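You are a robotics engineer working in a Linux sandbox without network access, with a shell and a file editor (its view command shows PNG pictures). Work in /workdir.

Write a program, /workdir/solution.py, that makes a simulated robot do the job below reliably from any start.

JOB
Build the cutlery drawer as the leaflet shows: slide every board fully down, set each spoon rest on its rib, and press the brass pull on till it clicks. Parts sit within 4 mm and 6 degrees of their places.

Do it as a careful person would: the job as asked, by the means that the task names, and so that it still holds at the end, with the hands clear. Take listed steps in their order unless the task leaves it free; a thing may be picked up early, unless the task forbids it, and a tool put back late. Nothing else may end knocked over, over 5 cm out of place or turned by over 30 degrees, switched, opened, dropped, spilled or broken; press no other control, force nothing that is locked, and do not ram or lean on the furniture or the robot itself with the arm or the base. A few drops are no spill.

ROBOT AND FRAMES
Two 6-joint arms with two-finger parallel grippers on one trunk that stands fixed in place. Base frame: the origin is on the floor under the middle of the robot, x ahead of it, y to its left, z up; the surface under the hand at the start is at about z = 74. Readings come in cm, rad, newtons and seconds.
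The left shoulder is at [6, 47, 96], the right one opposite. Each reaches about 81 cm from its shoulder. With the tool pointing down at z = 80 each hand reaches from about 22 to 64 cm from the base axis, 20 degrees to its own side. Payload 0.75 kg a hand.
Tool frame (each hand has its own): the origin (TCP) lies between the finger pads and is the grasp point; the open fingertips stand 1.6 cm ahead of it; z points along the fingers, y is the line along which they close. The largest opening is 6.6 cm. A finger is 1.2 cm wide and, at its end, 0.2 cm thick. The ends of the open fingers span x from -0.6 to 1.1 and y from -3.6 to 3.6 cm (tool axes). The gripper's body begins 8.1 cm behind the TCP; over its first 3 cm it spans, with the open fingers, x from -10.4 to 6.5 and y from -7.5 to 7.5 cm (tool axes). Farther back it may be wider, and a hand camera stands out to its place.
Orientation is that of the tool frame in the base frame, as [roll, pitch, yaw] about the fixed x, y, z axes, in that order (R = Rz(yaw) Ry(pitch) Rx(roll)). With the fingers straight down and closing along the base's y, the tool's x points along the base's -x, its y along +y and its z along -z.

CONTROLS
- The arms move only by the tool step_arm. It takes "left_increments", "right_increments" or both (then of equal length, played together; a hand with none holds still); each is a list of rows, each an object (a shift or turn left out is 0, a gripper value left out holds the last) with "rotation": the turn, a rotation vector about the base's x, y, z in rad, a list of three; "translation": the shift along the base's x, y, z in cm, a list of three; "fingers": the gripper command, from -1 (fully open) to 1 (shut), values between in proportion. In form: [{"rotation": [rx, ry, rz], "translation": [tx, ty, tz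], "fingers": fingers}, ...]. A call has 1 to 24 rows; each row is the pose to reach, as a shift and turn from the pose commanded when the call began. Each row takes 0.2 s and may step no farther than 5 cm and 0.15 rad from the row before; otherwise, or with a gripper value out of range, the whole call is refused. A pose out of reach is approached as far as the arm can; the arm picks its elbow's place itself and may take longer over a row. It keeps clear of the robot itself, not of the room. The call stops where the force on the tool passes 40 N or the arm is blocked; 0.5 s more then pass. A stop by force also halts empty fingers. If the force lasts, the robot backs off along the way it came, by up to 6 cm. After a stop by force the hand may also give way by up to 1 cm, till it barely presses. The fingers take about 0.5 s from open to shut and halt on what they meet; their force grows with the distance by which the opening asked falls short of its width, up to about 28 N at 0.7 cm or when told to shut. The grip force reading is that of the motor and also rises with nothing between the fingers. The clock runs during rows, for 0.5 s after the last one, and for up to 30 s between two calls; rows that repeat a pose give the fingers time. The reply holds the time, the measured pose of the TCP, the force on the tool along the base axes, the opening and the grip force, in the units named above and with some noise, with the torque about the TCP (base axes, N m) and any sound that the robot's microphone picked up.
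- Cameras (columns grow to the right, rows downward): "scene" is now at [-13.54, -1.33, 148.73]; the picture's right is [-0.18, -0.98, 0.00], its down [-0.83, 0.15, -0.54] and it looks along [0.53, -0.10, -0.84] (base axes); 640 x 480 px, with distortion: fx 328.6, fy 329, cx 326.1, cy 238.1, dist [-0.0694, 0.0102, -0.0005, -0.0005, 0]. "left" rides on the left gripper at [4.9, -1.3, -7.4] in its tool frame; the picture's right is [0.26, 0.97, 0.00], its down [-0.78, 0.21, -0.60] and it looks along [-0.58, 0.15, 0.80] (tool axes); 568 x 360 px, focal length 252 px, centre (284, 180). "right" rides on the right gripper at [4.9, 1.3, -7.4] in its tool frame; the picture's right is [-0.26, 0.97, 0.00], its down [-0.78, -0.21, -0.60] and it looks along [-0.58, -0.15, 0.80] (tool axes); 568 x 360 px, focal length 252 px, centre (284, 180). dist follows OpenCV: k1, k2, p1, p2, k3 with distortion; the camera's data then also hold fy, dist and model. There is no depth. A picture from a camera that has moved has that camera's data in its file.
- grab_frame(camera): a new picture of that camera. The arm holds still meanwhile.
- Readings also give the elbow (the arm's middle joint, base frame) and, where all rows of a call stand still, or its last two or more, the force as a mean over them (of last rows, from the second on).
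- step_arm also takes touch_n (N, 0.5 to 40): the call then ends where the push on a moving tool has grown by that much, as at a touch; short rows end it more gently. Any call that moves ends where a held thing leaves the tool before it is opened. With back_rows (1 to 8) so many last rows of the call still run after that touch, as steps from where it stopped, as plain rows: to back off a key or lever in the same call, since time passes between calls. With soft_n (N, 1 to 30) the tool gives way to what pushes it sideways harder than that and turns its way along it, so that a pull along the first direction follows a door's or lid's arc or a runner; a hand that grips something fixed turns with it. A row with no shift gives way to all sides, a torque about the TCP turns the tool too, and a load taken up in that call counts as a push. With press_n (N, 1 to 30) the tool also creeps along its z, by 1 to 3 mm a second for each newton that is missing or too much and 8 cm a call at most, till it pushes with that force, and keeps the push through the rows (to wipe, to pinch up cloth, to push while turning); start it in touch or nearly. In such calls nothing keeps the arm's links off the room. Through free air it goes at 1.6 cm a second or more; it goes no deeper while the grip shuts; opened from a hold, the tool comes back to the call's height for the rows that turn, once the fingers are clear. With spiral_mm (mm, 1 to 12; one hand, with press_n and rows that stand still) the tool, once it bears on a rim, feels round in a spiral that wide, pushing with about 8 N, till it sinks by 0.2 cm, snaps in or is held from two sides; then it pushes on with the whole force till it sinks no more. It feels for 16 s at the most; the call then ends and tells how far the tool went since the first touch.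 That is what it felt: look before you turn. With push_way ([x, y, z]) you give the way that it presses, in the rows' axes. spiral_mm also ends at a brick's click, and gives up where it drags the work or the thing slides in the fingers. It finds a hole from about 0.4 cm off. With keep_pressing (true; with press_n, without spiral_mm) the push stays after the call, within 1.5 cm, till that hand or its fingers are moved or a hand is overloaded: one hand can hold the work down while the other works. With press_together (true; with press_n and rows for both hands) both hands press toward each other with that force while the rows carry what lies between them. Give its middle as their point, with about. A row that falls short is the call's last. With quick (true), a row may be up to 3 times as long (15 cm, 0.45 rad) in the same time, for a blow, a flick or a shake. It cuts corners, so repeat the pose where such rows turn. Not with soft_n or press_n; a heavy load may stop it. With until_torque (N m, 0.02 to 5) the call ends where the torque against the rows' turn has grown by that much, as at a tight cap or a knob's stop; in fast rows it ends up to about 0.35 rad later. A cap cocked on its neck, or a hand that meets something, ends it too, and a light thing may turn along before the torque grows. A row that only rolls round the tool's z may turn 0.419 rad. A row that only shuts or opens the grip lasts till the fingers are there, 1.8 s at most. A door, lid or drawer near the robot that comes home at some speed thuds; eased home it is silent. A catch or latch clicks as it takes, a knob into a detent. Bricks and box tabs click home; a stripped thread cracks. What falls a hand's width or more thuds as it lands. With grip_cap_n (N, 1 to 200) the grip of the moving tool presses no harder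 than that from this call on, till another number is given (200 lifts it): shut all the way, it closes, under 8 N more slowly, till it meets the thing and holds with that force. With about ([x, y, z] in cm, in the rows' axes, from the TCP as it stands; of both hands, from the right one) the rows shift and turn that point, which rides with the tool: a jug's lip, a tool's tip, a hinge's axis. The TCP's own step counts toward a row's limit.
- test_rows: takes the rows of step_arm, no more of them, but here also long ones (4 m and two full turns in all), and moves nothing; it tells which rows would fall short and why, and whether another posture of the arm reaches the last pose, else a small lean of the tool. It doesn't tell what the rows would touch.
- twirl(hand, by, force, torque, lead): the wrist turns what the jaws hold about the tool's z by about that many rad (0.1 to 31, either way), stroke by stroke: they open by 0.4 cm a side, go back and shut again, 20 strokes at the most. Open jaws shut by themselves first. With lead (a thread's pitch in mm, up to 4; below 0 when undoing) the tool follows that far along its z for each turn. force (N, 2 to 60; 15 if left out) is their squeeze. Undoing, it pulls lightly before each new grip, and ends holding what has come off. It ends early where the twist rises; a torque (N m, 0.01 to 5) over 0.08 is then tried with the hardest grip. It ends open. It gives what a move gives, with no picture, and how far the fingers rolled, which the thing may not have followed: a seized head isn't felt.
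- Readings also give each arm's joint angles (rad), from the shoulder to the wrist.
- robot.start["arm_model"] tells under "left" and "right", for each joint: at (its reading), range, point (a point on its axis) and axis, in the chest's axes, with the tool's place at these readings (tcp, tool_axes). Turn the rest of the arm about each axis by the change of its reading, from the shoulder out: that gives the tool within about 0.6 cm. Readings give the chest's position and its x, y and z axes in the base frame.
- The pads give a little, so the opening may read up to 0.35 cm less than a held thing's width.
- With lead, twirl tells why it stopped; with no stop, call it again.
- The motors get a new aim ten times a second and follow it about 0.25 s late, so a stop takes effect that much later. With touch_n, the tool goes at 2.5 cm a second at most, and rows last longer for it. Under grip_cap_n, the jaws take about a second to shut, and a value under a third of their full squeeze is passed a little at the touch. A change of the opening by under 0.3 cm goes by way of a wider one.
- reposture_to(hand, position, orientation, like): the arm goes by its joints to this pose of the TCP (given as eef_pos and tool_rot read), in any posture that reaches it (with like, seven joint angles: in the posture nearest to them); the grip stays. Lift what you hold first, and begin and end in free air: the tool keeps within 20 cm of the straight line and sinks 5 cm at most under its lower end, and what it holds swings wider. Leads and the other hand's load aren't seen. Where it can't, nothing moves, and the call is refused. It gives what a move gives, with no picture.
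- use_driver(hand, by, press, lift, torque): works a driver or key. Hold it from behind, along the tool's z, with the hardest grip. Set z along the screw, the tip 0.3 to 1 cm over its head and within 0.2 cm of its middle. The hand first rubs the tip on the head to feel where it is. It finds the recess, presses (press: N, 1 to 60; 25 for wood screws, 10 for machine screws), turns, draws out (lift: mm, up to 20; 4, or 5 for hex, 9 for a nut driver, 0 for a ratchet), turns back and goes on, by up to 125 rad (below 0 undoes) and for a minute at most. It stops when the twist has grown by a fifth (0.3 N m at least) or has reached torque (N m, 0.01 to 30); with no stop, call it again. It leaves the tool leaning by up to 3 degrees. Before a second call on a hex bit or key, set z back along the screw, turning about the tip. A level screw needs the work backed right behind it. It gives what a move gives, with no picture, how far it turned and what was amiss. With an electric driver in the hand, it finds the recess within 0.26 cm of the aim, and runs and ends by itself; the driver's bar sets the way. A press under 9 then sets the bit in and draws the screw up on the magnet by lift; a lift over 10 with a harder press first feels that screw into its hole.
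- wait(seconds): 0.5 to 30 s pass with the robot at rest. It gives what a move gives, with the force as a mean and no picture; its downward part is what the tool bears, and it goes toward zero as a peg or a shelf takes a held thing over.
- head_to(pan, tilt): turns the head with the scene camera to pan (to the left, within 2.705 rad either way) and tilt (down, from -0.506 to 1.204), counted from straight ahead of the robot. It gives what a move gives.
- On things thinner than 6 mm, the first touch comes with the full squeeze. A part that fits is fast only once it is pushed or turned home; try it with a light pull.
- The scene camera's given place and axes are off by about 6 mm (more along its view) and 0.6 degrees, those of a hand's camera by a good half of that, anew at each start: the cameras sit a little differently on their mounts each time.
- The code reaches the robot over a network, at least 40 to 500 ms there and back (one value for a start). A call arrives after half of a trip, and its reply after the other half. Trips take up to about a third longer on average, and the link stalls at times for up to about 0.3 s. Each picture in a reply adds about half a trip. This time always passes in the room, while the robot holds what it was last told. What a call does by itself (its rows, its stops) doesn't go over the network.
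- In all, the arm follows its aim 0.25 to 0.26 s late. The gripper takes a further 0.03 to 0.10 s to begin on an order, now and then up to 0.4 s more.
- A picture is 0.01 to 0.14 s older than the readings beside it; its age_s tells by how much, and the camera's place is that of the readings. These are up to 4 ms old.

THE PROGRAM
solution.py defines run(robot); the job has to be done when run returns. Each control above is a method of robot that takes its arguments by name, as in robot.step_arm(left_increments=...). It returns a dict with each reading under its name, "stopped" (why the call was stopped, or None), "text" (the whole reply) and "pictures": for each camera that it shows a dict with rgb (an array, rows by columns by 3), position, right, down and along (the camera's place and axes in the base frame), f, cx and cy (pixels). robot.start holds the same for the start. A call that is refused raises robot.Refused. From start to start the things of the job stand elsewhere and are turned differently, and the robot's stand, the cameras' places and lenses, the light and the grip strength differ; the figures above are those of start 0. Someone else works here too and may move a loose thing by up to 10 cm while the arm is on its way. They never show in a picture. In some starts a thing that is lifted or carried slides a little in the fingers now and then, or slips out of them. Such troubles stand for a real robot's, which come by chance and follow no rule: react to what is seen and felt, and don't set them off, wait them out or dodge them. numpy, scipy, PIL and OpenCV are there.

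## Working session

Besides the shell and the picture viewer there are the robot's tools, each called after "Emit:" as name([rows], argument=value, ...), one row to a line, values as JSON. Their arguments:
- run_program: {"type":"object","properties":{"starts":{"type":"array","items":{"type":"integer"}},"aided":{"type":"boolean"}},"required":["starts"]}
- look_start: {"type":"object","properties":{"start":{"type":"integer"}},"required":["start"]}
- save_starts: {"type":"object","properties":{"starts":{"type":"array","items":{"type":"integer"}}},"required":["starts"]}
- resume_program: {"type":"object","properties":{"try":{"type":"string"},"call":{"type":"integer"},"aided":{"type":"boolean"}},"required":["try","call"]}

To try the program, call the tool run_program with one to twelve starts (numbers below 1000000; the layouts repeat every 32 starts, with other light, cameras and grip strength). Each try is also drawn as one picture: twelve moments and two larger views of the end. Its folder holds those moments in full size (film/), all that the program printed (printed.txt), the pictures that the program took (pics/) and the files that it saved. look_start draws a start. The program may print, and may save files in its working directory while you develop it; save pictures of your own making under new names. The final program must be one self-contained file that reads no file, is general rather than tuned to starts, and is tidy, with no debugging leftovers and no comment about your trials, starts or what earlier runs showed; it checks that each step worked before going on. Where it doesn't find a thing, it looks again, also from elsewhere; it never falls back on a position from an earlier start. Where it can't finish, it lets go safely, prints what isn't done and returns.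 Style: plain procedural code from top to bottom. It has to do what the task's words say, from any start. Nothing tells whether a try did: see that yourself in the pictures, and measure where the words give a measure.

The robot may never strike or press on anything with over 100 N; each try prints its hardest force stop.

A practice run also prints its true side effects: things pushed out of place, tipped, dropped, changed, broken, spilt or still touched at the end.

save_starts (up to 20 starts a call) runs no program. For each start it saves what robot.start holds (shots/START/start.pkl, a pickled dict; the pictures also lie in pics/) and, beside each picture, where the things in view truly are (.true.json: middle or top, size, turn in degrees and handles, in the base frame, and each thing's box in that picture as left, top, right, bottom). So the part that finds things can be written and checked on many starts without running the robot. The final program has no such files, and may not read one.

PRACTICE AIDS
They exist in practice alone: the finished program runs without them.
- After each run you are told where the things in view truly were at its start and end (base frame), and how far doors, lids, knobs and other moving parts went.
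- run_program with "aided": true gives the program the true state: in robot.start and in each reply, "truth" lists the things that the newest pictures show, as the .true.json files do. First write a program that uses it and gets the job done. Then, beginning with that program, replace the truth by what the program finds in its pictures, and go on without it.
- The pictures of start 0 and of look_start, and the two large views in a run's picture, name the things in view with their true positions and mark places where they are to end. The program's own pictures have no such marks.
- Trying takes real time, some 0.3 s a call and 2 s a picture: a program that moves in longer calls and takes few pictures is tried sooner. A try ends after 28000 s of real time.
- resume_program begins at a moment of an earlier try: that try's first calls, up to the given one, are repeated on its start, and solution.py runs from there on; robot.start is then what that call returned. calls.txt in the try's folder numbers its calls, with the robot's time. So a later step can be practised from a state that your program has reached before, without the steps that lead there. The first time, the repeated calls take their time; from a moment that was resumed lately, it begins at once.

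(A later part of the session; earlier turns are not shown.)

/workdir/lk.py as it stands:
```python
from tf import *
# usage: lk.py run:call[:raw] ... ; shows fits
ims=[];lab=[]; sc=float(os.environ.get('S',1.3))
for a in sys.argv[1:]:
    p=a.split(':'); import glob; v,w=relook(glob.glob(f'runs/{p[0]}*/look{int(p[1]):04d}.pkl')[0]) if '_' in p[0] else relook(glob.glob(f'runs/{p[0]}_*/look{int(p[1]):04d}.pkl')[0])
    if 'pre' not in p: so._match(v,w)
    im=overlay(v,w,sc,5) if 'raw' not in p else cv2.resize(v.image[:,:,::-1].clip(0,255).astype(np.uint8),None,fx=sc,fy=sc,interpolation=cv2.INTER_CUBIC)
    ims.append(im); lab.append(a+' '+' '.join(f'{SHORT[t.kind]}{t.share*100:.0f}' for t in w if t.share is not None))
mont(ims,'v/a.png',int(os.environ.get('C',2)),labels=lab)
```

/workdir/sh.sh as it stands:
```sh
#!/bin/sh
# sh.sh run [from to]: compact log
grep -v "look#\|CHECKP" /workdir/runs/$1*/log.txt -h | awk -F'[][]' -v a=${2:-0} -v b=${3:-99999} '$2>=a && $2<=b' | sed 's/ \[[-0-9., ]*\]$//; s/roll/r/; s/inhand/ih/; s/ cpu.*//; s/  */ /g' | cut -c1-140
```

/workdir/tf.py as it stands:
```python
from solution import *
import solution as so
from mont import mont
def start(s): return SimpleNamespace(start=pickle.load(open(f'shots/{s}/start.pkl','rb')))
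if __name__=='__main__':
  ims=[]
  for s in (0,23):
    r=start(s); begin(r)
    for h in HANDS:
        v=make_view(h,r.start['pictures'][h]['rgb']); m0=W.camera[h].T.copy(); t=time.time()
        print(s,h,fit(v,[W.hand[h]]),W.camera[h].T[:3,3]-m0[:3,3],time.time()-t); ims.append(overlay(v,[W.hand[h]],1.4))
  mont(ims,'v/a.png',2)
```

```bash
cd /workdir; cat > ev.sh <<'E'
#!/bin/sh
./sh.sh $1 $2 $3 | grep "WAY\|SHELL\|False\|STOP\|find_again\|make_room\|withdraw\|regrip\|set_down\|CRASH\|poke\|bring -> F" | grep -v "find " | sed 's/\[ *[-0-9. ]*\] \([0-9.]*\) real.*/\1/; s/withdraw<\([a-z_]*\).*/wd/; s/ -> /:/' | cut -c1-60 | tr '\n' ';'; echo
E
chmod +x ev.sh; for s in 145 154 136 146 151 140; do echo == $s; ./ev.sh 033_start$s 150; done
```

```text
== 145
[318] WAY end board left 1 6.9;[489] SHELL [34. -6.] -91 goal [34. -6.] -91;[496] WAY end board left 0 6.9;[575] WAY long divider left 0 6.9;[668] WAY long divider left 1 6.6;[734] enter:False;[738] wd;[794] WAY long divider left 2 6.4;[909] WAY cross divider right 0 6.8;[1052] SHELL [42. -8.] -29 goal [42. -8.] -29;[1057] WAY cross divider right 1 5.3;[1166] WAY spoon rest right 0 7.0;[1263] WAY spoon rest right 1 7.0;[1354] WAY spoon rest right 2 7.0;[1521] SHELL [ 45. -13.] 173 goal [ 45. -13.] 173;[1527] WAY spoon rest right 3 6.2;[1535] pick:False;[1546] find_again spoon rest:True;[1595] set_down:True;[1595] make_room:True;[1648] set_down:True;[1648] make_room:True;[1699] set_down:True;[1699] make_room:True;[1753] set_down:True;[1753] make_room:True;[1808] set_down:True;[1808] make_room:True;[1843] pick:False;[1843] make_room:False;[1859] find_again pull:True;
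== 154
[243] hunt spoon rest:False;[326] hunt spoon rest:False;[326] find_again spoon rest:False;[326] WAY end board left 1 6.9;[496] hunt spoon rest:False;[496] find_again spoon rest:False;[545] SHELL [38. 4.] 176 goal [38. 4.] 176;[632] hunt spoon rest:False;[632] find_again spoon rest:False;[632] make_room:False;[632] WAY end board left 0 2.9;[734] enter:False;[738] wd;[738] put_in:False;[738] regrip:True;[738] bring:False;[738] regrip:True;[738] bring:False;[738] regrip:True;[773] find_again spoon rest:True;[797] inspect end board:False;[844] inspect end board:False;[900] inspect end board:False;[979] find_again end board:True;[1038] set_down:True;[1038] make_room:True;[1116] set_down:True;[1116] make_room:True;[1183] set_down:True;[1183] make_room:True;[1248] set_down:True;[1248] make_room:True;[1313] set_down:True;[1313] make_room:True;[1381] set_down:True;[1381] make_room:True;[1453] set_down:True;[1453] make_room:True;
== 136
[195] WAY end board left 1 6.7;[387] SHELL [40. -5.] -58 goal [40. -5.] -58;[396] WAY end board left 0 6.9;[409] STOP stopped in row 10 (left hand): the held thing lef;[412] pick:False;[437] find_again end board:True;[497] set_down:True;[497] make_room:True;[525] find_again end board:True;[525] WAY end board left 0 7.9;[580] bring:False;[592] bring:False;[609] bring:False;[626] set_down:True;[636] WAY end board left 0 9.3;[675] bring:False;[691] bring:False;[711] bring:False;[733] set_down:True;[744] WAY end board left 0 8.5;[811] put_in:False;[832] bring:False;[853] bring:False;[869] set_down:True;[879] WAY end board left 0 9.3;[919] bring:False;[932] bring:False;[948] bring:False;[968] set_down:True;[979] WAY end board left 0 8.0;[1017] bring:False;[1044] regrip:True;[1070] bring:False;[1085] bring:False;[1102] set_down:True;[1116] WAY end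 board left 0 8.2;[1177] put_in:False;[1214] put_in:False;[1235] bring:False;[1259] set_down:True;
== 146
[209] WAY end board left 0 6.9;[364] SHELL [44. -4.] 151 goal [44. -4.] 151;[370] WAY end board left 1 6.9;[451] WAY long divider left 0 6.4;[547] WAY long divider left 1 6.3;[627] wd;[761] SHELL [38. -7.] 108 goal [38. -7.] 108;[768] WAY long divider left 2 6.4;[874] WAY cross divider right 0 6.8;[1006] WAY cross divider right 1 6.8;[1014] pick:False;[1029] inspect cross divider:False;[1037] inspect cross divider:False;[1083] inspect cross divider:False;[1127] hunt cross divider:False;[1127] find_again cross divider:False;
== 151
[184] WAY end board left 0 6.9;[339] set_down:True;[339] make_room:True;[410] set_down:True;[410] make_room:True;[478] set_down:True;[478] make_room:True;[543] set_down:True;[543] make_room:True;[611] set_down:True;[611] make_room:True;[678] set_down:True;[678] make_room:True;[745] set_down:True;[745] make_room:True;[813] set_down:True;[813] make_room:True;
== 140
[198] WAY end board left 0 6.9;[371] SHELL [44. -4.] 155 goal [44. -4.] 155;[377] WAY end board left 1 6.9;[470] WAY long divider left 0 6.4;[575] WAY long divider left 1 6.2;[640] wd;[736] SHELL [43. -7.] 130 goal [43. -7.] 130;[743] WAY long divider left 2 5.8;[828] enter:False;[832] wd;[885] WAY cross divider right 0 6.8;[986] WAY cross divider right 1 6.8;[1099] WAY spoon rest right 2 7.0;[1199] WAY spoon rest right 3 7.0;[1295] WAY spoon rest right 1 6.4;[1431] set_down:True;[1431] make_room:True;[1631] slide_shell:False;[1631] SHELL [42. 1.] -179 goal [43. -4.] -70;[1857] slide_shell:False;[1857] SHELL [43. -4.] -124 goal [42. -3.] -69;[2036] slide_shell:False;[2036] SHELL [43. -4.] -124 goal [42. -3.] -69;[2223] slide_shell:False;[2223] SHELL [43. -4.] -120 goal [41. -3.] -64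;[2285] set_down:True;[2285] make_room:True;[2325] SHELL [36. -7.] -96 goal [36. -7.] -96;[2332] WAY spoon rest right 0 8.5;[2424] WAY front right 0 4.3;[2510] WAY pull right 0 7.0;
```

```bash
cd /workdir; l(){ awk -F'[][]' -v a=$2 -v b=$3 '$2>=a && $2<=b' runs/033_start$1/log.txt | grep -v CHECKP | cut -c1-125; }; echo 145; l 145 1527 1550; echo 146; l 146 1000 1130 | head -50; echo 136; l 136 396 440;  l 136 525 612
```

```text
145
[1527]   look#749 scene S88 E106 E66 L110 L104 L75 C72 C75 r78 F76 P81 s1.2 m83 
[1527] WAY spoon rest right 3 [ 0.   0.  -1.   0.   0.   2.2] 6.2 real 1641
[1532]   look#751 right r0 F102 s1.5 m102 
[1535] pick  -> False cpu 0.5
[1535] get_rid_of  -> None cpu 0.0
[1540]   look#755 scene S86 E107 E63 L112 L107 L76 C76 C76 r1 F75 P81 s0.9 m85 
[1540]   look#756 scene S87 E105 E59 L110 L104 L74 C73 C74 F76 P83 s0.8 m83 
[1540]   find scene spoon rest 0.80/0.02 True [ 71. -37.] 57,-10,0,-20°
[1546]   look#758 right  s0.0 m0 REJECT
[1546]   find right spoon rest 0.93/0.12 True [ 71. -37.] 55,-7,-0,-12°
[1546] inspect spoon rest -> True cpu 1.3
[1546] find_again spoon rest -> True cpu 2.2
[1546] better_shell_path -> tuple cpu 0.3
[1546] way_aside front -> SimpleNamespace cpu 6.9
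[1546] way_aside pull -> SimpleNamespace cpu 0.7
[1546] way_aside spoon rest -> None cpu 0.1
[1546] better_shell_path -> tuple cpu 0.3
[1546] way_aside spoon rest -> None cpu 0.2
[1546] better_shell_path -> tuple cpu 0.3
[1546] way_aside spoon rest -> None cpu 0.1
146
[1006]   look#443 scene E76 E37 L62 L67 L81 C78 C88 r77 r69 S69 F88 P92 r93 r71 s2.2 m70 
[1006] WAY cross divider right 1 [ 0.    0.   -1.    2.73  0.    3.6 ] 6.8 real 1129
[1011]   look#445 right E63 L86 L110 C32 r85 r89 S74 F88 s2.2 m83 
[1014] pick  -> False cpu 0.8
[1014] get_rid_of  -> None cpu 0.0
[1019]   look#449 scene E80 E36 L65 L76 L80 C75 C13 r83 r73 S69 F88 P92 r93 r71 s1.2 m77 
[1019]   look#450 scene E83 E36 L62 L75 L82 C77 r83 r73 S69 F88 P92 r93 r71 s1.0 m78 
[1019]   find scene cross divider 0.67/0.12 True [ 43. -34.] 5,-3,-6,-1°
[1029]   look#452 right E83 L77 L80 L69 r77 S89 F98 P81 r76 s3.9 m84 
[1029]   find right cross divider 0.48/0.12 False [ 43. -34.] 
[1029] inspect cross divider -> False cpu 2.4
[1029]   find scene cross divider 0.68/0.12 True [62.  3.] 193,331,-6,-88°
[1037]   look#454 left S62 s0.6 m62 
[1037]   find left cross divider 0.00/0.12 False [62.  3.] 
[1037] inspect cross divider -> False cpu 1.8
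[1044]   look#456 right E158 L96 L163 r89 r87 S60 F89 r76 r88 s2.2 m91 
[1044]   find right cross divider 0.43/0.05 False [62.  3.] 
[1053]   look#459 right E92 L21 L97 L182 r79 r90 S73 F87 P83 r58 s3.6 m88 
[1053]   find right cross divider 0.29/0.12 False [62.  3.] 
[1060]   look#461 right E96 E80 L148 L70 L72 C76 r88 S51 F87 P98 s1.5 m88 
[1060]   find right cross divider 0.46/0.01 False [62.  3.] 
[1073]   look#465 right E88 L62 L82 L92 C67 r91 r93 S75 F83 P77 r69 s2.3 m80 
[1073]   find right cross divider 0.73/0.12 True [ 43. -34.] 1,1,-2,-1°
[1083]   look#468 right E81 L83 r85 S78 F92 P97 s2.5 m86 
[1083]   find right cross divider 0.00/0.12 False [ 43. -34.] 
[1083] inspect cross divider -> False cpu 2.3
[1089]   look#470 right E80 E78 L70 L70 L75 C82 r78 S91 F88 P117 r61 s1.8 m80 
[1089]   find right cross divider 0.50/0.08 False [ 43. -34.] 
[1104]   look#475 right E104 r84 S65 F95 P103 r86 r90 s1.7 m88 
[1104]   find right cross divider 0.38/0.04 False [ 43. -34.] 
[1116]   look#479 right r93 r91 S108 F85 r85 r87 s1.8 m90 
[1116]   find right cross divider 0.33/0.12 False [ 43. -34.] 
[1127]   look#483 right E138 E86 L82 L83 C122 r76 r91 S108 F73 r56 r89 s2.1 m88 
[1127]   find right cross divider 0.00/0.12 False [ 43. -34.] 
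[1127] hunt cross divider  -> False cpu 20.1
[1127] find_again cross divider -> False cpu 26.8
136
[396]   look#188 scene S76 E75 E91 L90 L92 L93 C88 C90 r72 r75 r71 F83 P99 r65 s1.6 m84 
[396] WAY end board left 0 [ 0.   0.  -1.  -1.7  0.   4.2] 6.9 real 532
[400]   look#190 left E86 L99 L93 L89 s2.1 m91 
[405]   look#193 left E86 L97 L95 L98 s0.9 m92 
[409] STOP stopped in row 10 (left hand): the held thing left the tool; the commanded pose is now the measured one []
[412]   look#197 left E45 L98 L95 L88 s2.0 m80 
[412] pick  -> False cpu 0.6
[416] get_rid_of  -> None cpu 0.0
[421]   look#202 scene S76 E75 L90 L92 L93 C89 C91 r72 r75 r71 F84 P99 r67 s1.1 m84 
[424]   look#205 scene S76 E74 L89 L92 L93 C90 C91 r72 r76 r70 F82 P102 r67 s1.0 m83 
[424]   find scene end board 0.73/0.02 True [50. 32.] 8,-2,-2,-0°
[437]   look#209 left S96 E79 L138 L151 L119 C63 F88 s3.6 m105 
[437]   find left end board 0.69/0.12 True [44. 25.] -52,-72,-10,-46°
[437] inspect end board -> True cpu 3.6
[437] find_again end board -> True cpu 6.4
[437] better_shell_path -> tuple cpu 0.5
[437] way_aside spoon rest -> SimpleNamespace cpu 6.0
[437] way_aside spoon rest -> SimpleNamespace cpu 0.9
[437] way_aside spoon rest -> SimpleNamespace cpu 7.2
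[437] way_aside front -> SimpleNamespace cpu 1.7
[437] way_aside pull -> SimpleNamespace cpu 3.2
[437] way_aside spoon rest -> SimpleNamespace cpu 2.2
[437] better_shell_path -> tuple cpu 0.4
[437] way_aside end board -> None cpu 0.3
[437] better_shell_path -> tuple cpu 0.5
[437] way_aside end board -> None cpu 0.3
[437] better_shell_path -> tuple cpu 0.4
[437] way_aside end board -> None cpu 0.4
[437] better_shell_path -> tuple cpu 0.6
[437] way_aside end board -> None cpu 0.4
[437] better_shell_path -> tuple cpu 0.5
[437] way_aside end board -> None cpu 0.4
[437] better_shell_path -> tuple cpu 0.6
[437] way_aside end board -> None cpu 0.4
[525]   look#240 left L91 L94 L89 s2.1 m92 
[525]   find left end board 0.90/0.12 True [50. 33.] 1,8,-3,180°
[525] inspect end board -> True cpu 2.9
[525] find_again end board -> True cpu 5.4
[525] WAY end board left 0 [ 0.   0.  -1.  -1.7  0.   4.2] 7.9 real 688
[537]   look#244 left L97 L93 L91 E71 s3.3 m91 
[542]   look#247 left L96 L92 L89 E65 s1.8 m87 
[550]   look#252 left S161 L95 L92 L90 E59 s1.6 m86 
[550] pick  -> True cpu 1.1
[568]   look#257 right E36 S69 s1.8 m69 
[568]  bring<g x -0.6 y 0.5 1.8 z 107.7 107.4 roll 0.2 inhand 1.4 sh 0.36 [-1.7, 2.7, -1.8]
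[575]   look#259 left E51 S85 s2.1 m63 
[575]   look#260 right E27 S74 s1.3 m74 
[575]  bring<g x -3.6 y 0.6 1.0 z 105.1 107.0 roll -0.9 inhand 0.5 sh 0.27 [-1.9, 1.7, -1.3]
[580]   look#262 left E52 S89 s0.8 m65 
[580]   look#263 right E22 S66 s0.6 m67 
[580]  bring<g x -3.7 y 0.3 0.4 z 103.9 107.5 roll -1.2 inhand 0.2 sh 0.22 [-0.4, 1.6, -1.3]
[580] bring  -> False cpu 7.9
[580]   look#264 right E24 S67 s1.3 m67 
[580]  bring<g x -3.4 y 0.4 0.6 z 103.9 107.5 roll -1.2 inhand 0.2 sh 0.24 [-0.4, 1.6, -1.3]
[587]   look#266 left E53 S89 s0.6 m65 
[587]   look#267 right E28 S87 s0.9 m87 
[587]  bring<g x -3.4 y -0.1 -0.0 z 103.0 108.1 roll -1.3 inhand -0.1 sh 0.28 [-0.6, 1.1, -0.8]
[592]   look#269 left E53 S89 s0.3 m65 
[592]   look#270 right E27 S75 s0.7 m77 
[592]  bring<g x -3.4 y 0.0 -0.3 z 103.0 108.3 roll -1.4 inhand -0.1 sh 0.27 [-0.5, 0.3, -1.1]
[592] bring  -> False cpu 5.6
[592]   look#271 right E29 S76 s1.1 m76 
[592]  bring<g x -3.3 y -0.1 -0.3 z 103.0 108.3 roll -1.4 inhand -0.1 sh 0.29 [-0.5, 0.3, -1.1]
[602]   look#274 left E52 S89 s0.3 m65 
[602]   look#275 right E44 S87 s1.6 m87 
[602]  bring<g x -3.5 y -0.2 -0.7 z 102.8 109.1 roll -1.5 inhand -0.3 sh 0.44 [-0.6, -0.1, -0.6]
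[609]   look#278 left E54 S89 s0.3 m66 
[609]   look#279 right E27 S77 s0.7 m78 
[609]  bring<g x -3.7 y -0.3 -0.7 z 103.0 108.2 roll -1.5 inhand 0.0 sh 0.27 [0.2, 1.0, -1.0]
[609] bring  -> False cpu 5.5
```

```bash
cd /workdir; rm -f v/a.png; S=1.15 C=2 python lk.py 033_start146:445 033_start146:452:raw 033_start136:197 033_start136:209:raw 033_start136:240:raw 033_start136:257
```

```text
(no output)
```

View /workdir/v/a.png

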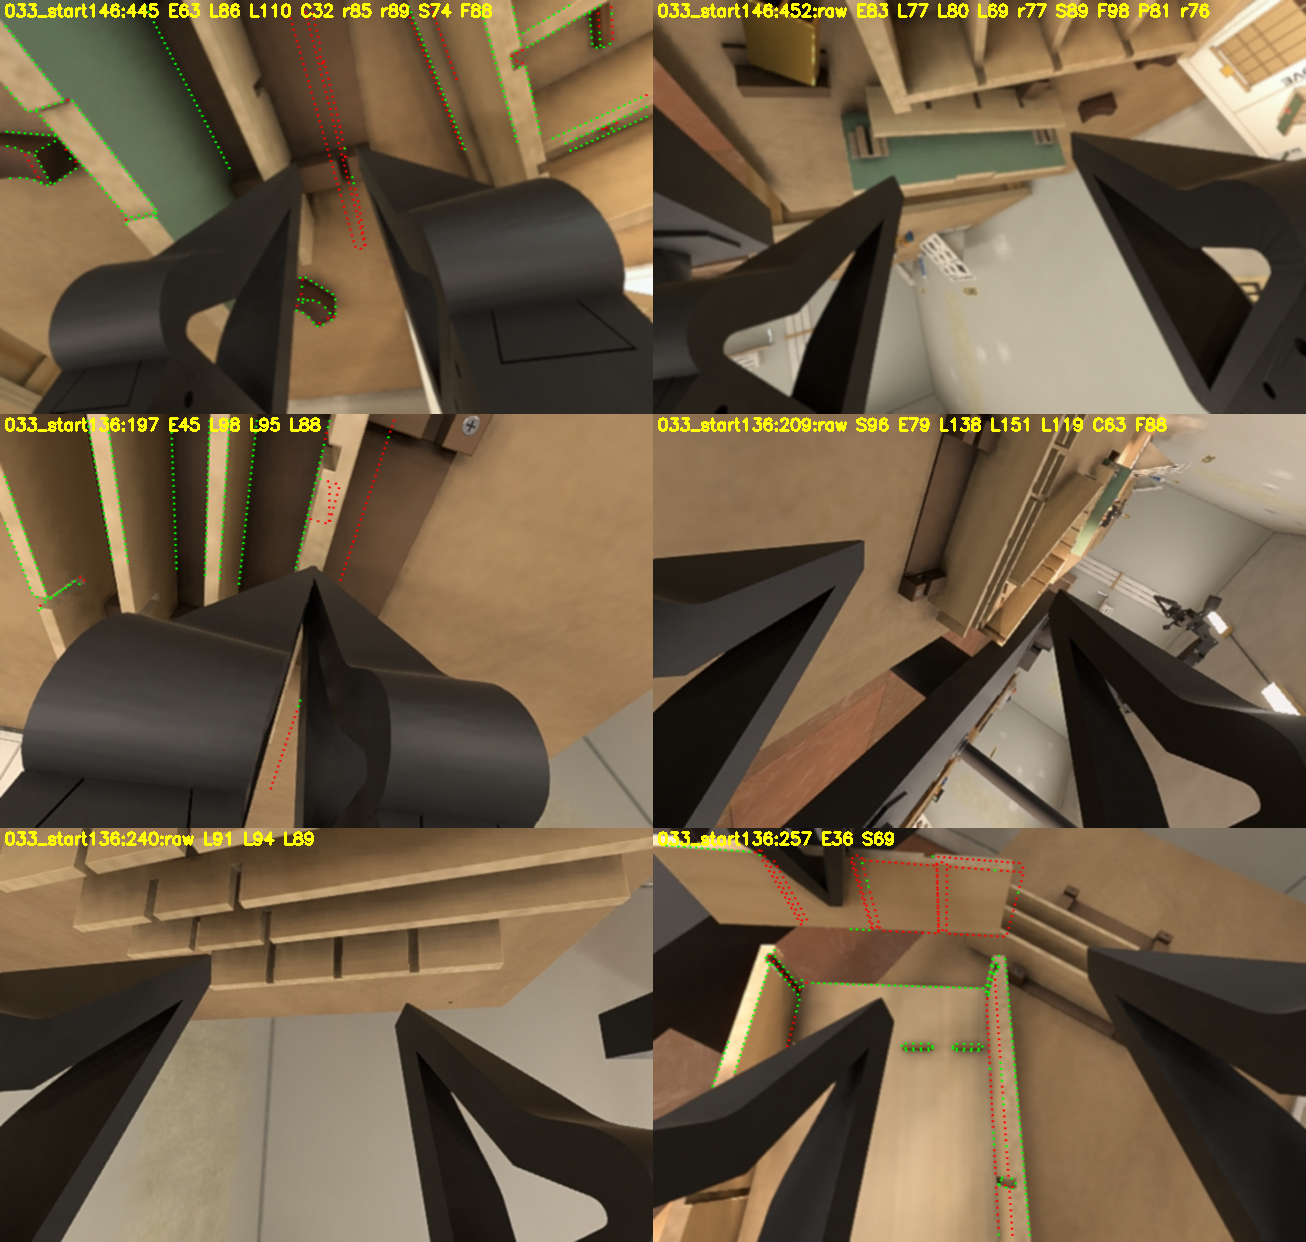

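```bash
cd /workdir; cat src/e_yfind.py src/c_estimate.py
```

```text
# ------------------------------------------------------------------ finding the things

DIRECTIONS = 12


def pixel_grid(left, top, right, bottom, stride):
    return np.stack(np.meshgrid(np.arange(left, right, stride), np.arange(top, bottom, stride)), -1).astype(float)


def evidence(view):
    """How well each pixel suits an edge of each direction, each material, and all but each material.

    What is known to be something else, and the picture's border, speak neither for nor against."""
    light = np.log(view.image.mean(2) + 15)
    slope, maps = (cv2.Sobel(light, cv2.CV_32F, 1, 0) + 1j * cv2.Sobel(light, cv2.CV_32F, 0, 1)) / 8, []
    for k in range(DIRECTIONS):
        turned = slope * np.exp(-2j * np.pi * k / DIRECTIONS)
        contrast = 3 * np.maximum(turned.real - np.abs(turned.imag), 0).astype(np.float32)
        maps.append(cv2.dilate(contrast ** 2 / (contrast ** 2 + 0.008), np.ones((3, 3))))
    maps = np.concatenate([maps, view.like.transpose(2, 0, 1), 1 - view.like.transpose(2, 0, 1)])
    grid = pixel_grid(0, 0, *view.size, 2)
    material = cast(bodies(), view.T[:3, 3], pixel_rays(view, grid.reshape(-1, 2)))[1].reshape(grid.shape[:2])
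    known = cv2.resize((material != TABLE).astype(np.uint8), view.size, interpolation=cv2.INTER_NEAREST)
    known[[0, -1]] = known[:, [0, -1]] = 1
    known = cv2.dilate(known, np.ones((3, 3))) > 0
    for material in (BRASS, GREEN):
        maps[DIRECTIONS + material, known] = np.maximum(maps[DIRECTIONS + material, known], 0.3)
    plain = [k for k in range(len(maps)) if k - DIRECTIONS not in (BRASS, GREEN)]
    maps[plain] = np.where(known, 0.35, maps[plain])
    return maps


def template(view, scene):
    """Points on the bodies' edges, on their faces and round them, with the map of evidence that each should suit."""
    corners = project(view, np.vstack([carry(T, shape.outline) for _, shape, T in scene]))[0]
    low, high = corners.min(0), corners.max(0)
    stride = max(1.0, (high - low).max() / 40)
    S = edge_samples(view, scene, [None], 2.5 * stride)
    plain = (np.abs(S.sign) > 0.2) & ~np.isin(S.material, (BRASS, GREEN)).any(1)
    heading = np.arctan2(S.normal[:, 1] * S.sign, S.normal[:, 0] * S.sign)[plain]
    alike = (np.cos(heading[:, None] - heading) ** 8).sum(1)
    groups = [(S.points[plain], np.round(heading * DIRECTIONS / 2 / np.pi).astype(int) % DIRECTIONS, alike ** -0.8)]
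    grid = pixel_grid(*(low - 5 * stride), *(high + 5 * stride), stride)
    rays = pixel_rays(view, grid.reshape(-1, 2))
    distance, material, _, who = cast(scene, view.T[:3, 3], rays)
    points = view.T[:3, 3] + rays * (distance - 3 * (who < 0))[:, None]
    main = np.bincount(material[who >= 0], minlength=2)[1:].argmax() + 1
    if main in (GREEN, WALNUT, BRASS, PAPER) and (material == main).sum() > 0.15 * (who >= 0).sum():
        inside = material == main
        away = ndimage.distance_transform_edt(who.reshape(grid.shape[:2]) < 0).ravel()
        for chosen, index in ((inside, main), ((away > 1.2) & (away < 2.5), len(ALBEDO) + main)):
            chosen = W.random.permutation(np.flatnonzero(chosen))[:50]
            groups.append((points[chosen], np.full(len(chosen), DIRECTIONS + index), np.ones(len(chosen))))
    groups = [(points, index, weights / weights.sum()) for points, index, weights in groups if len(index) > 3]
    points, index, weights = [np.concatenate(column) for column in zip(*groups)] or [None] * 3
    return (points, index, weights / len(groups)) if groups else None


def likely_poses(view, parts, turns, area, count):
    """The poses in the area (x, x, y, y) at which the parts, each a shape and a pose, best suit the picture."""
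    view.T = place(W.camera[view.name])
    maps, middle, found = evidence(view), np.array([np.mean(area[:2]), np.mean(area[2:]), TABLE_Z]), []
    size = parts[0][0].radius
    stride = np.linalg.norm(middle - view.T[:3, 3]) / view.K[0, 0] * (1.6 if size < 5 else 2.5)
    shifts = np.pad(pixel_grid(*np.array(area)[[0, 2, 1, 3]], stride).reshape(-1, 2) - middle[:2], ((0, 0), (0, 1)))
    seen_shifts = (shifts @ view.T[:3, :3]).astype(np.float32)
    for turn in turns:
        T = shift(*middle) @ turn
        marks = template(view, [(None, shape, T @ within) for shape, within in parts])
        if marks is None:
            continue
        c = project(view, marks[0])[1].astype(np.float32)
        depth = np.maximum(c[:, 2] + seen_shifts[:, 2:], 1)
        u, v = [((c[:, a] + seen_shifts[:, a:a + 1]) / depth * view.K[a, a] + view.K[a, 2] + 0.5).clip(0, view.size[a] - 1)
                for a in (0, 1)]
        score = maps[marks[1], v.astype(int), u.astype(int)] @ marks[2]
        for _ in range(count):
            best = score.argmax()
            found.append((score[best], shift(*shifts[best]) @ T))
            score[np.linalg.norm(shifts - shifts[best], axis=1) < 2] = 0
    chosen = []
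    for score, T in sorted(found, key=lambda entry: -entry[0]):
        if len(chosen) < count and all(np.linalg.norm(offset(T, U) * [1, 1, 1, 7, 7, 3]) > 2.5 for _, U in chosen):
            chosen.append((score, T))
    return chosen


def headings(span, stride, middle=0, z=0.0):
    return [pose(rot_z(a), (0, 0, z)) for a in np.radians(middle + np.arange(-span / 2, span / 2, stride))]


def lose(thing):
    W.things = [other for other in W.things if thing not in (other, other.parent)]
    if thing not in W.missing:
        W.missing.append(thing)


def suppose(thing, view, T, play):
    """Takes it that the thing is where the camera sees T, within this play (cm, degrees) of its height and lean."""
    put(thing, W.camera[view.name], inv(view.T) @ T, spread(0.5, 15))
    loosen(thing, spread((0, 0, 6), 0), inv(T) @ along(T[:3, 3], view.T[:3, 3]))
    attach(thing, None)
    constrain(thing, None, T, spread((50, 50, play[0]), (play[1], play[1], min(15, 45 / thing.shape.radius))), upright=True)


def turned_apart(kind, A, B):
    turns = (0, np.pi) if kind in EITHER_WAY else (0,)
    return min(np.linalg.norm(offset(A, B @ pose(rot_z(turn)))[3:]) for turn in turns)


def find(thing, view, turns, area, play, least):
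    """Searches the picture for the thing, and together with the parts that stand in it. Tells whether it is there.

    The thing's lead tells by how much it suits the picture better than when it is turned otherwise."""
    parts = [child for child in W.frames if child.parent is thing and child not in W.missing]
    lose(thing)
    shapes = [(thing.shape, np.eye(4))] + [(part.shape, part.T) for part in parts]
    candidates = likely_poses(view, shapes, turns, area, 10 if thing.kind == 'pull' or thing.fallen else 6)
    known, start, others = W.things, snapshot(), obstacles()
    W.things, results = known + [thing] + parts, [(0, start, np.eye(4))]
    for score, T in candidates:
        if score > max(candidates[0][0] - 0.13, 0.45):
            restore(start)
            view.T = place(W.camera[view.name])
            suppose(thing, view, T, play)
            wanted = parts + [thing] * (thing.kind not in FIXED)
            share = fit(view, wanted)[1] if wanted else score
            if thing.kind in FIXED or room(np.r_[carry(place(thing), thing.shape.middle), 0][None], others, 0) > 0.3:
                results.append(((min(share, 1.1) + score) / 2, snapshot(), place(thing)))
    thing.share, state, T = max(results, key=lambda result: result[0])
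    thing.lead = min([0.12] + [thing.share - share for share, _, U in results if turned_apart(thing.kind, T, U) > 0.25])
    restore(state if thing.share > least else start)
    if thing.share > least:
        W.missing.remove(thing)
    else:
        W.things = known
    return thing.share > least


def resting(kind, fallen):
    """The ways in which a part can stand on the table (the pull also tipped onto its lip) and, once fallen, lie on it."""
    shape, poses = SHAPES[kind], []
    turns = [np.eye(3)] + [rot_x(0.4)] * (kind == 'pull')
    turns += [rot_x(QUARTER), rot_x(-QUARTER), rot_x(np.pi), rot_y(QUARTER), rot_y(-QUARTER)] * fallen
    for R in turns:
        corners = (shape.outline - shape.middle) @ R.T
        if R[2, 2] > 0.9 or np.ptp(corners[:, 2]) < 3.2 * np.ptp(corners[:, :2], axis=0).min():
            span = 180 if abs(R[2, 2]) > 0.9 and kind in EITHER_WAY else 360
            poses += [T @ pose(R, (0, 0, -corners[:, 2].min())) @ shift(*-shape.middle)
                      for T in headings(span, min(15, 80 / shape.radius))]
    return poses


def around(point, reach):
    return point[0] - reach, point[0] + reach, point[1] - reach, point[1] + reach


def table_edge(view):
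    """From how far ahead the table is seen."""
    grid = pixel_grid(18, -45, 45, 45, 0.5)
    u, v = project(view, np.dstack([grid, np.full(grid.shape[:2], TABLE_Z)]))[0].astype(np.float32).transpose(2, 0, 1)
    table = cv2.remap(view.like[..., TABLE], u, v, cv2.INTER_LINEAR).mean(0)
    return grid[0, np.argmax(table > 0.6 * table.max()), 0]


# ------------------------------------------------------------------ the estimate
# A frame has a pose T in its parent (None: the base) and six entries in the filter for that pose's error.

def add_frame(parent, T, sigma, kind=None):
    size = len(W.cov)
    W.cov = np.pad(W.cov, (0, 6))
    W.cov[size:, size:] = np.diag(np.square(sigma))
    frame = SimpleNamespace(at=slice(size, size + 6), parent=parent, T=T, arm=None, kind=kind, shape=SHAPES.get(kind))
    W.frames.append(frame)
    return frame


def place(frame):
    if frame is None:
        return np.eye(4)
    if frame.arm:
        return tool_at(frame.arm, true_joints(frame.arm))
    return place(frame.parent) @ frame.T


def place_in(frame, reference):
    return inv(place(reference)) @ place(frame)


def true_joints(hand):
    return W.q[hand] + W.arm[hand].T


def twist(frame):
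    """How the frame moves with each entry of the filter."""
    if frame is None:
        return np.zeros((6, len(W.cov)))
    motion = twist(frame.parent)
    motion[:, frame.at] += joint_twists(frame.arm, true_joints(frame.arm)) if frame.arm else adjoint(place(frame))
    return motion


def twist_in(frame, reference):
    return np.linalg.solve(adjoint(place(frame)), twist(frame) - twist(reference))


def doubt(frame, reference):
    """Standard deviations of the frame's pose as seen from the reference, in its own axes."""
    J = twist_in(frame, reference)
    return np.sqrt(np.diag(J @ W.cov @ J.T))


def correct(step):
    for frame in W.frames:
        frame.T = frame.T + step[frame.at] if frame.arm else frame.T @ nudge(step[frame.at])


def snapshot():
    return W.cov.copy(), [(frame, frame.parent, frame.T) for frame in W.frames]


def restore(state):
    W.cov, W.frames = state[0].copy(), [frame for frame, _, _ in state[1]]
    for frame, parent, T in state[1]:
        frame.parent, frame.T = parent, T


def loosen(frame, sigma, about=np.eye(4), upright=False):
    """Allows that the frame has moved by sigma: about a place in it, or (upright) along the base's axes."""
    motion = adjoint(pose(place(frame)[:3, :3].T) if upright else about)
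    W.cov[frame.at, frame.at] += motion @ np.diag(np.square(sigma)) @ motion.T


def fade(frame, home, kept, sigma):
    """Keeps only a part of what is known of how the frame strays from its home, which it does by sigma."""
    frame.T = home @ nudge(offset(home, frame.T) * kept)
    W.cov[frame.at] *= kept
    W.cov[:, frame.at] *= kept
    loosen(frame, sigma * np.sqrt(1.002 - kept ** 2))


def put(frame, parent, T, sigma, upright=False):
    """Forgets what was known of the frame's pose."""
    frame.parent, frame.T = parent, T
    W.cov[frame.at], W.cov[:, frame.at] = 0, 0
    loosen(frame, np.asarray(sigma) + 1e-5, upright=upright)


def attach(frame, parent):
    change = np.eye(len(W.cov))
    change[frame.at] = twist_in(frame, parent)
    W.cov = change @ W.cov @ change.T
    frame.T, frame.parent = place_in(frame, parent), parent
    loosen(frame, np.full(6, 1e-4))


def constrain(frame, reference, T, sigma, upright=False):
    """Takes in that the frame lies at T in the reference, within sigma along its own or (upright) the base's axes."""
    axes = np.kron(np.eye(2), place(frame)[:3, :3] if upright else np.eye(3))
    J = axes @ twist_in(frame, reference)
    gain = np.linalg.solve(J @ W.cov @ J.T + np.diag(np.square(sigma)), J @ W.cov).T
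    W.cov = W.cov - gain @ J @ W.cov
    correct(gain @ axes @ offset(place_in(frame, reference), T))


def read(reply):
    """Takes in the readings of a reply. What the joints' offsets don't explain of a hand's pose fades as it moves."""
    W.reply = reply
    W.clicks += any(sound in str(reply.get('heard')) for sound in ('snap', 'click'))
    for hand in HANDS:
        roll, pitch, yaw = reply[hand + '_tool_rot']
        T = pose(rot_z(yaw) @ rot_y(pitch) @ rot_x(roll), reply[hand + '_eef_pos'])
        q = joints_near(hand, T, np.delete(reply[hand + '_joint angles'], 2))
        moved = np.linalg.norm(q - W.q.get(hand, q))
        fade(W.hand[hand], np.eye(4), np.exp(-moved / 0.5 - min(moved, 0.02)), SLACK)
        W.q[hand], W.opening[hand] = q, max(reply[hand + '_gripper_width'], 0.0)


def camera_pose(picture):
    left, _, right = np.linalg.svd(np.array([picture['right'], picture['down'], picture['along']], float).T)
    return pose(left @ right, picture['position'])


def begin(robot):
    start = robot.start
    vars(W).clear()
    vars(W).update(robot=robot, cov=np.zeros((0, 0)), frames=[], things=[], missing=[], q={}, opening={}, arm={}, hand={},
                   camera={}, lens={}, held={}, width={}, clicks=0, setbacks=0, aim={}, friction={}, friction_cov={},
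                   random=np.random.default_rng(0))
    for hand in HANDS:
        W.arm[hand] = add_frame(None, np.zeros(6), JOINT_OFFSETS)
        W.arm[hand].arm = hand
        W.hand[hand] = add_frame(W.arm[hand], np.eye(4), SLACK)
        W.held[hand], W.friction[hand] = None, np.stack([np.zeros(6), DEAD_BAND], 1)
        W.friction_cov[hand] = np.array([np.diag([0.01, 0.35 * band]) ** 2 for band in DEAD_BAND])
    read(start)
    for hand in HANDS:
        W.aim[hand] = tool_at(hand, W.q[hand])
        mount = inv(W.aim[hand]) @ camera_pose(start['pictures'][hand])
        W.camera[hand] = add_frame(W.hand[hand], mount, spread(0.25, 0.3))
    W.camera['scene'] = add_frame(None, camera_pose(start['pictures']['scene']), SCENE_MOUNT)
    for name, picture in start['pictures'].items():
        K = np.array([[picture['f'], 0, picture['cx'] - 0.5], [0, picture.get('fy', picture['f']), picture['cy'] - 0.5],
                      [0, 0, 1.0]])
        W.lens[name] = SimpleNamespace(K=K, size=picture['rgb'].shape[1::-1], dist=picture.get('dist'))


JOINT_OFFSETS = np.array([24, 22, 28, 50, 45, 45]) / 1000
SLACK, SCENE_MOUNT = spread(0.14, 0.4), spread((0.6, 0.6, 1.0), 0.6)
```

```bash
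cd /workdir && wc -l src/*.py && cat mk.sh
```

```text
   175 src/a_geometry.py
   160 src/b_shapes.py
   148 src/c_estimate.py
   275 src/d_vision.py
   104 src/dev.py
    95 src/e_track.py
   165 src/e_yfind.py
   244 src/f_motion.py
   305 src/g_plan.py
   193 src/h_skills.py
   325 src/i_seat.py
   163 src/j_survey.py
   117 src/y_run.py
  2469 total
#!/bin/sh
cd /workdir; cat src/[a-y]_*.py > core.py
if [ "$1" = final ]; then cp core.py solution.py; else cat core.py src/dev.py ${1:-exp.py} > solution.py; fi
```

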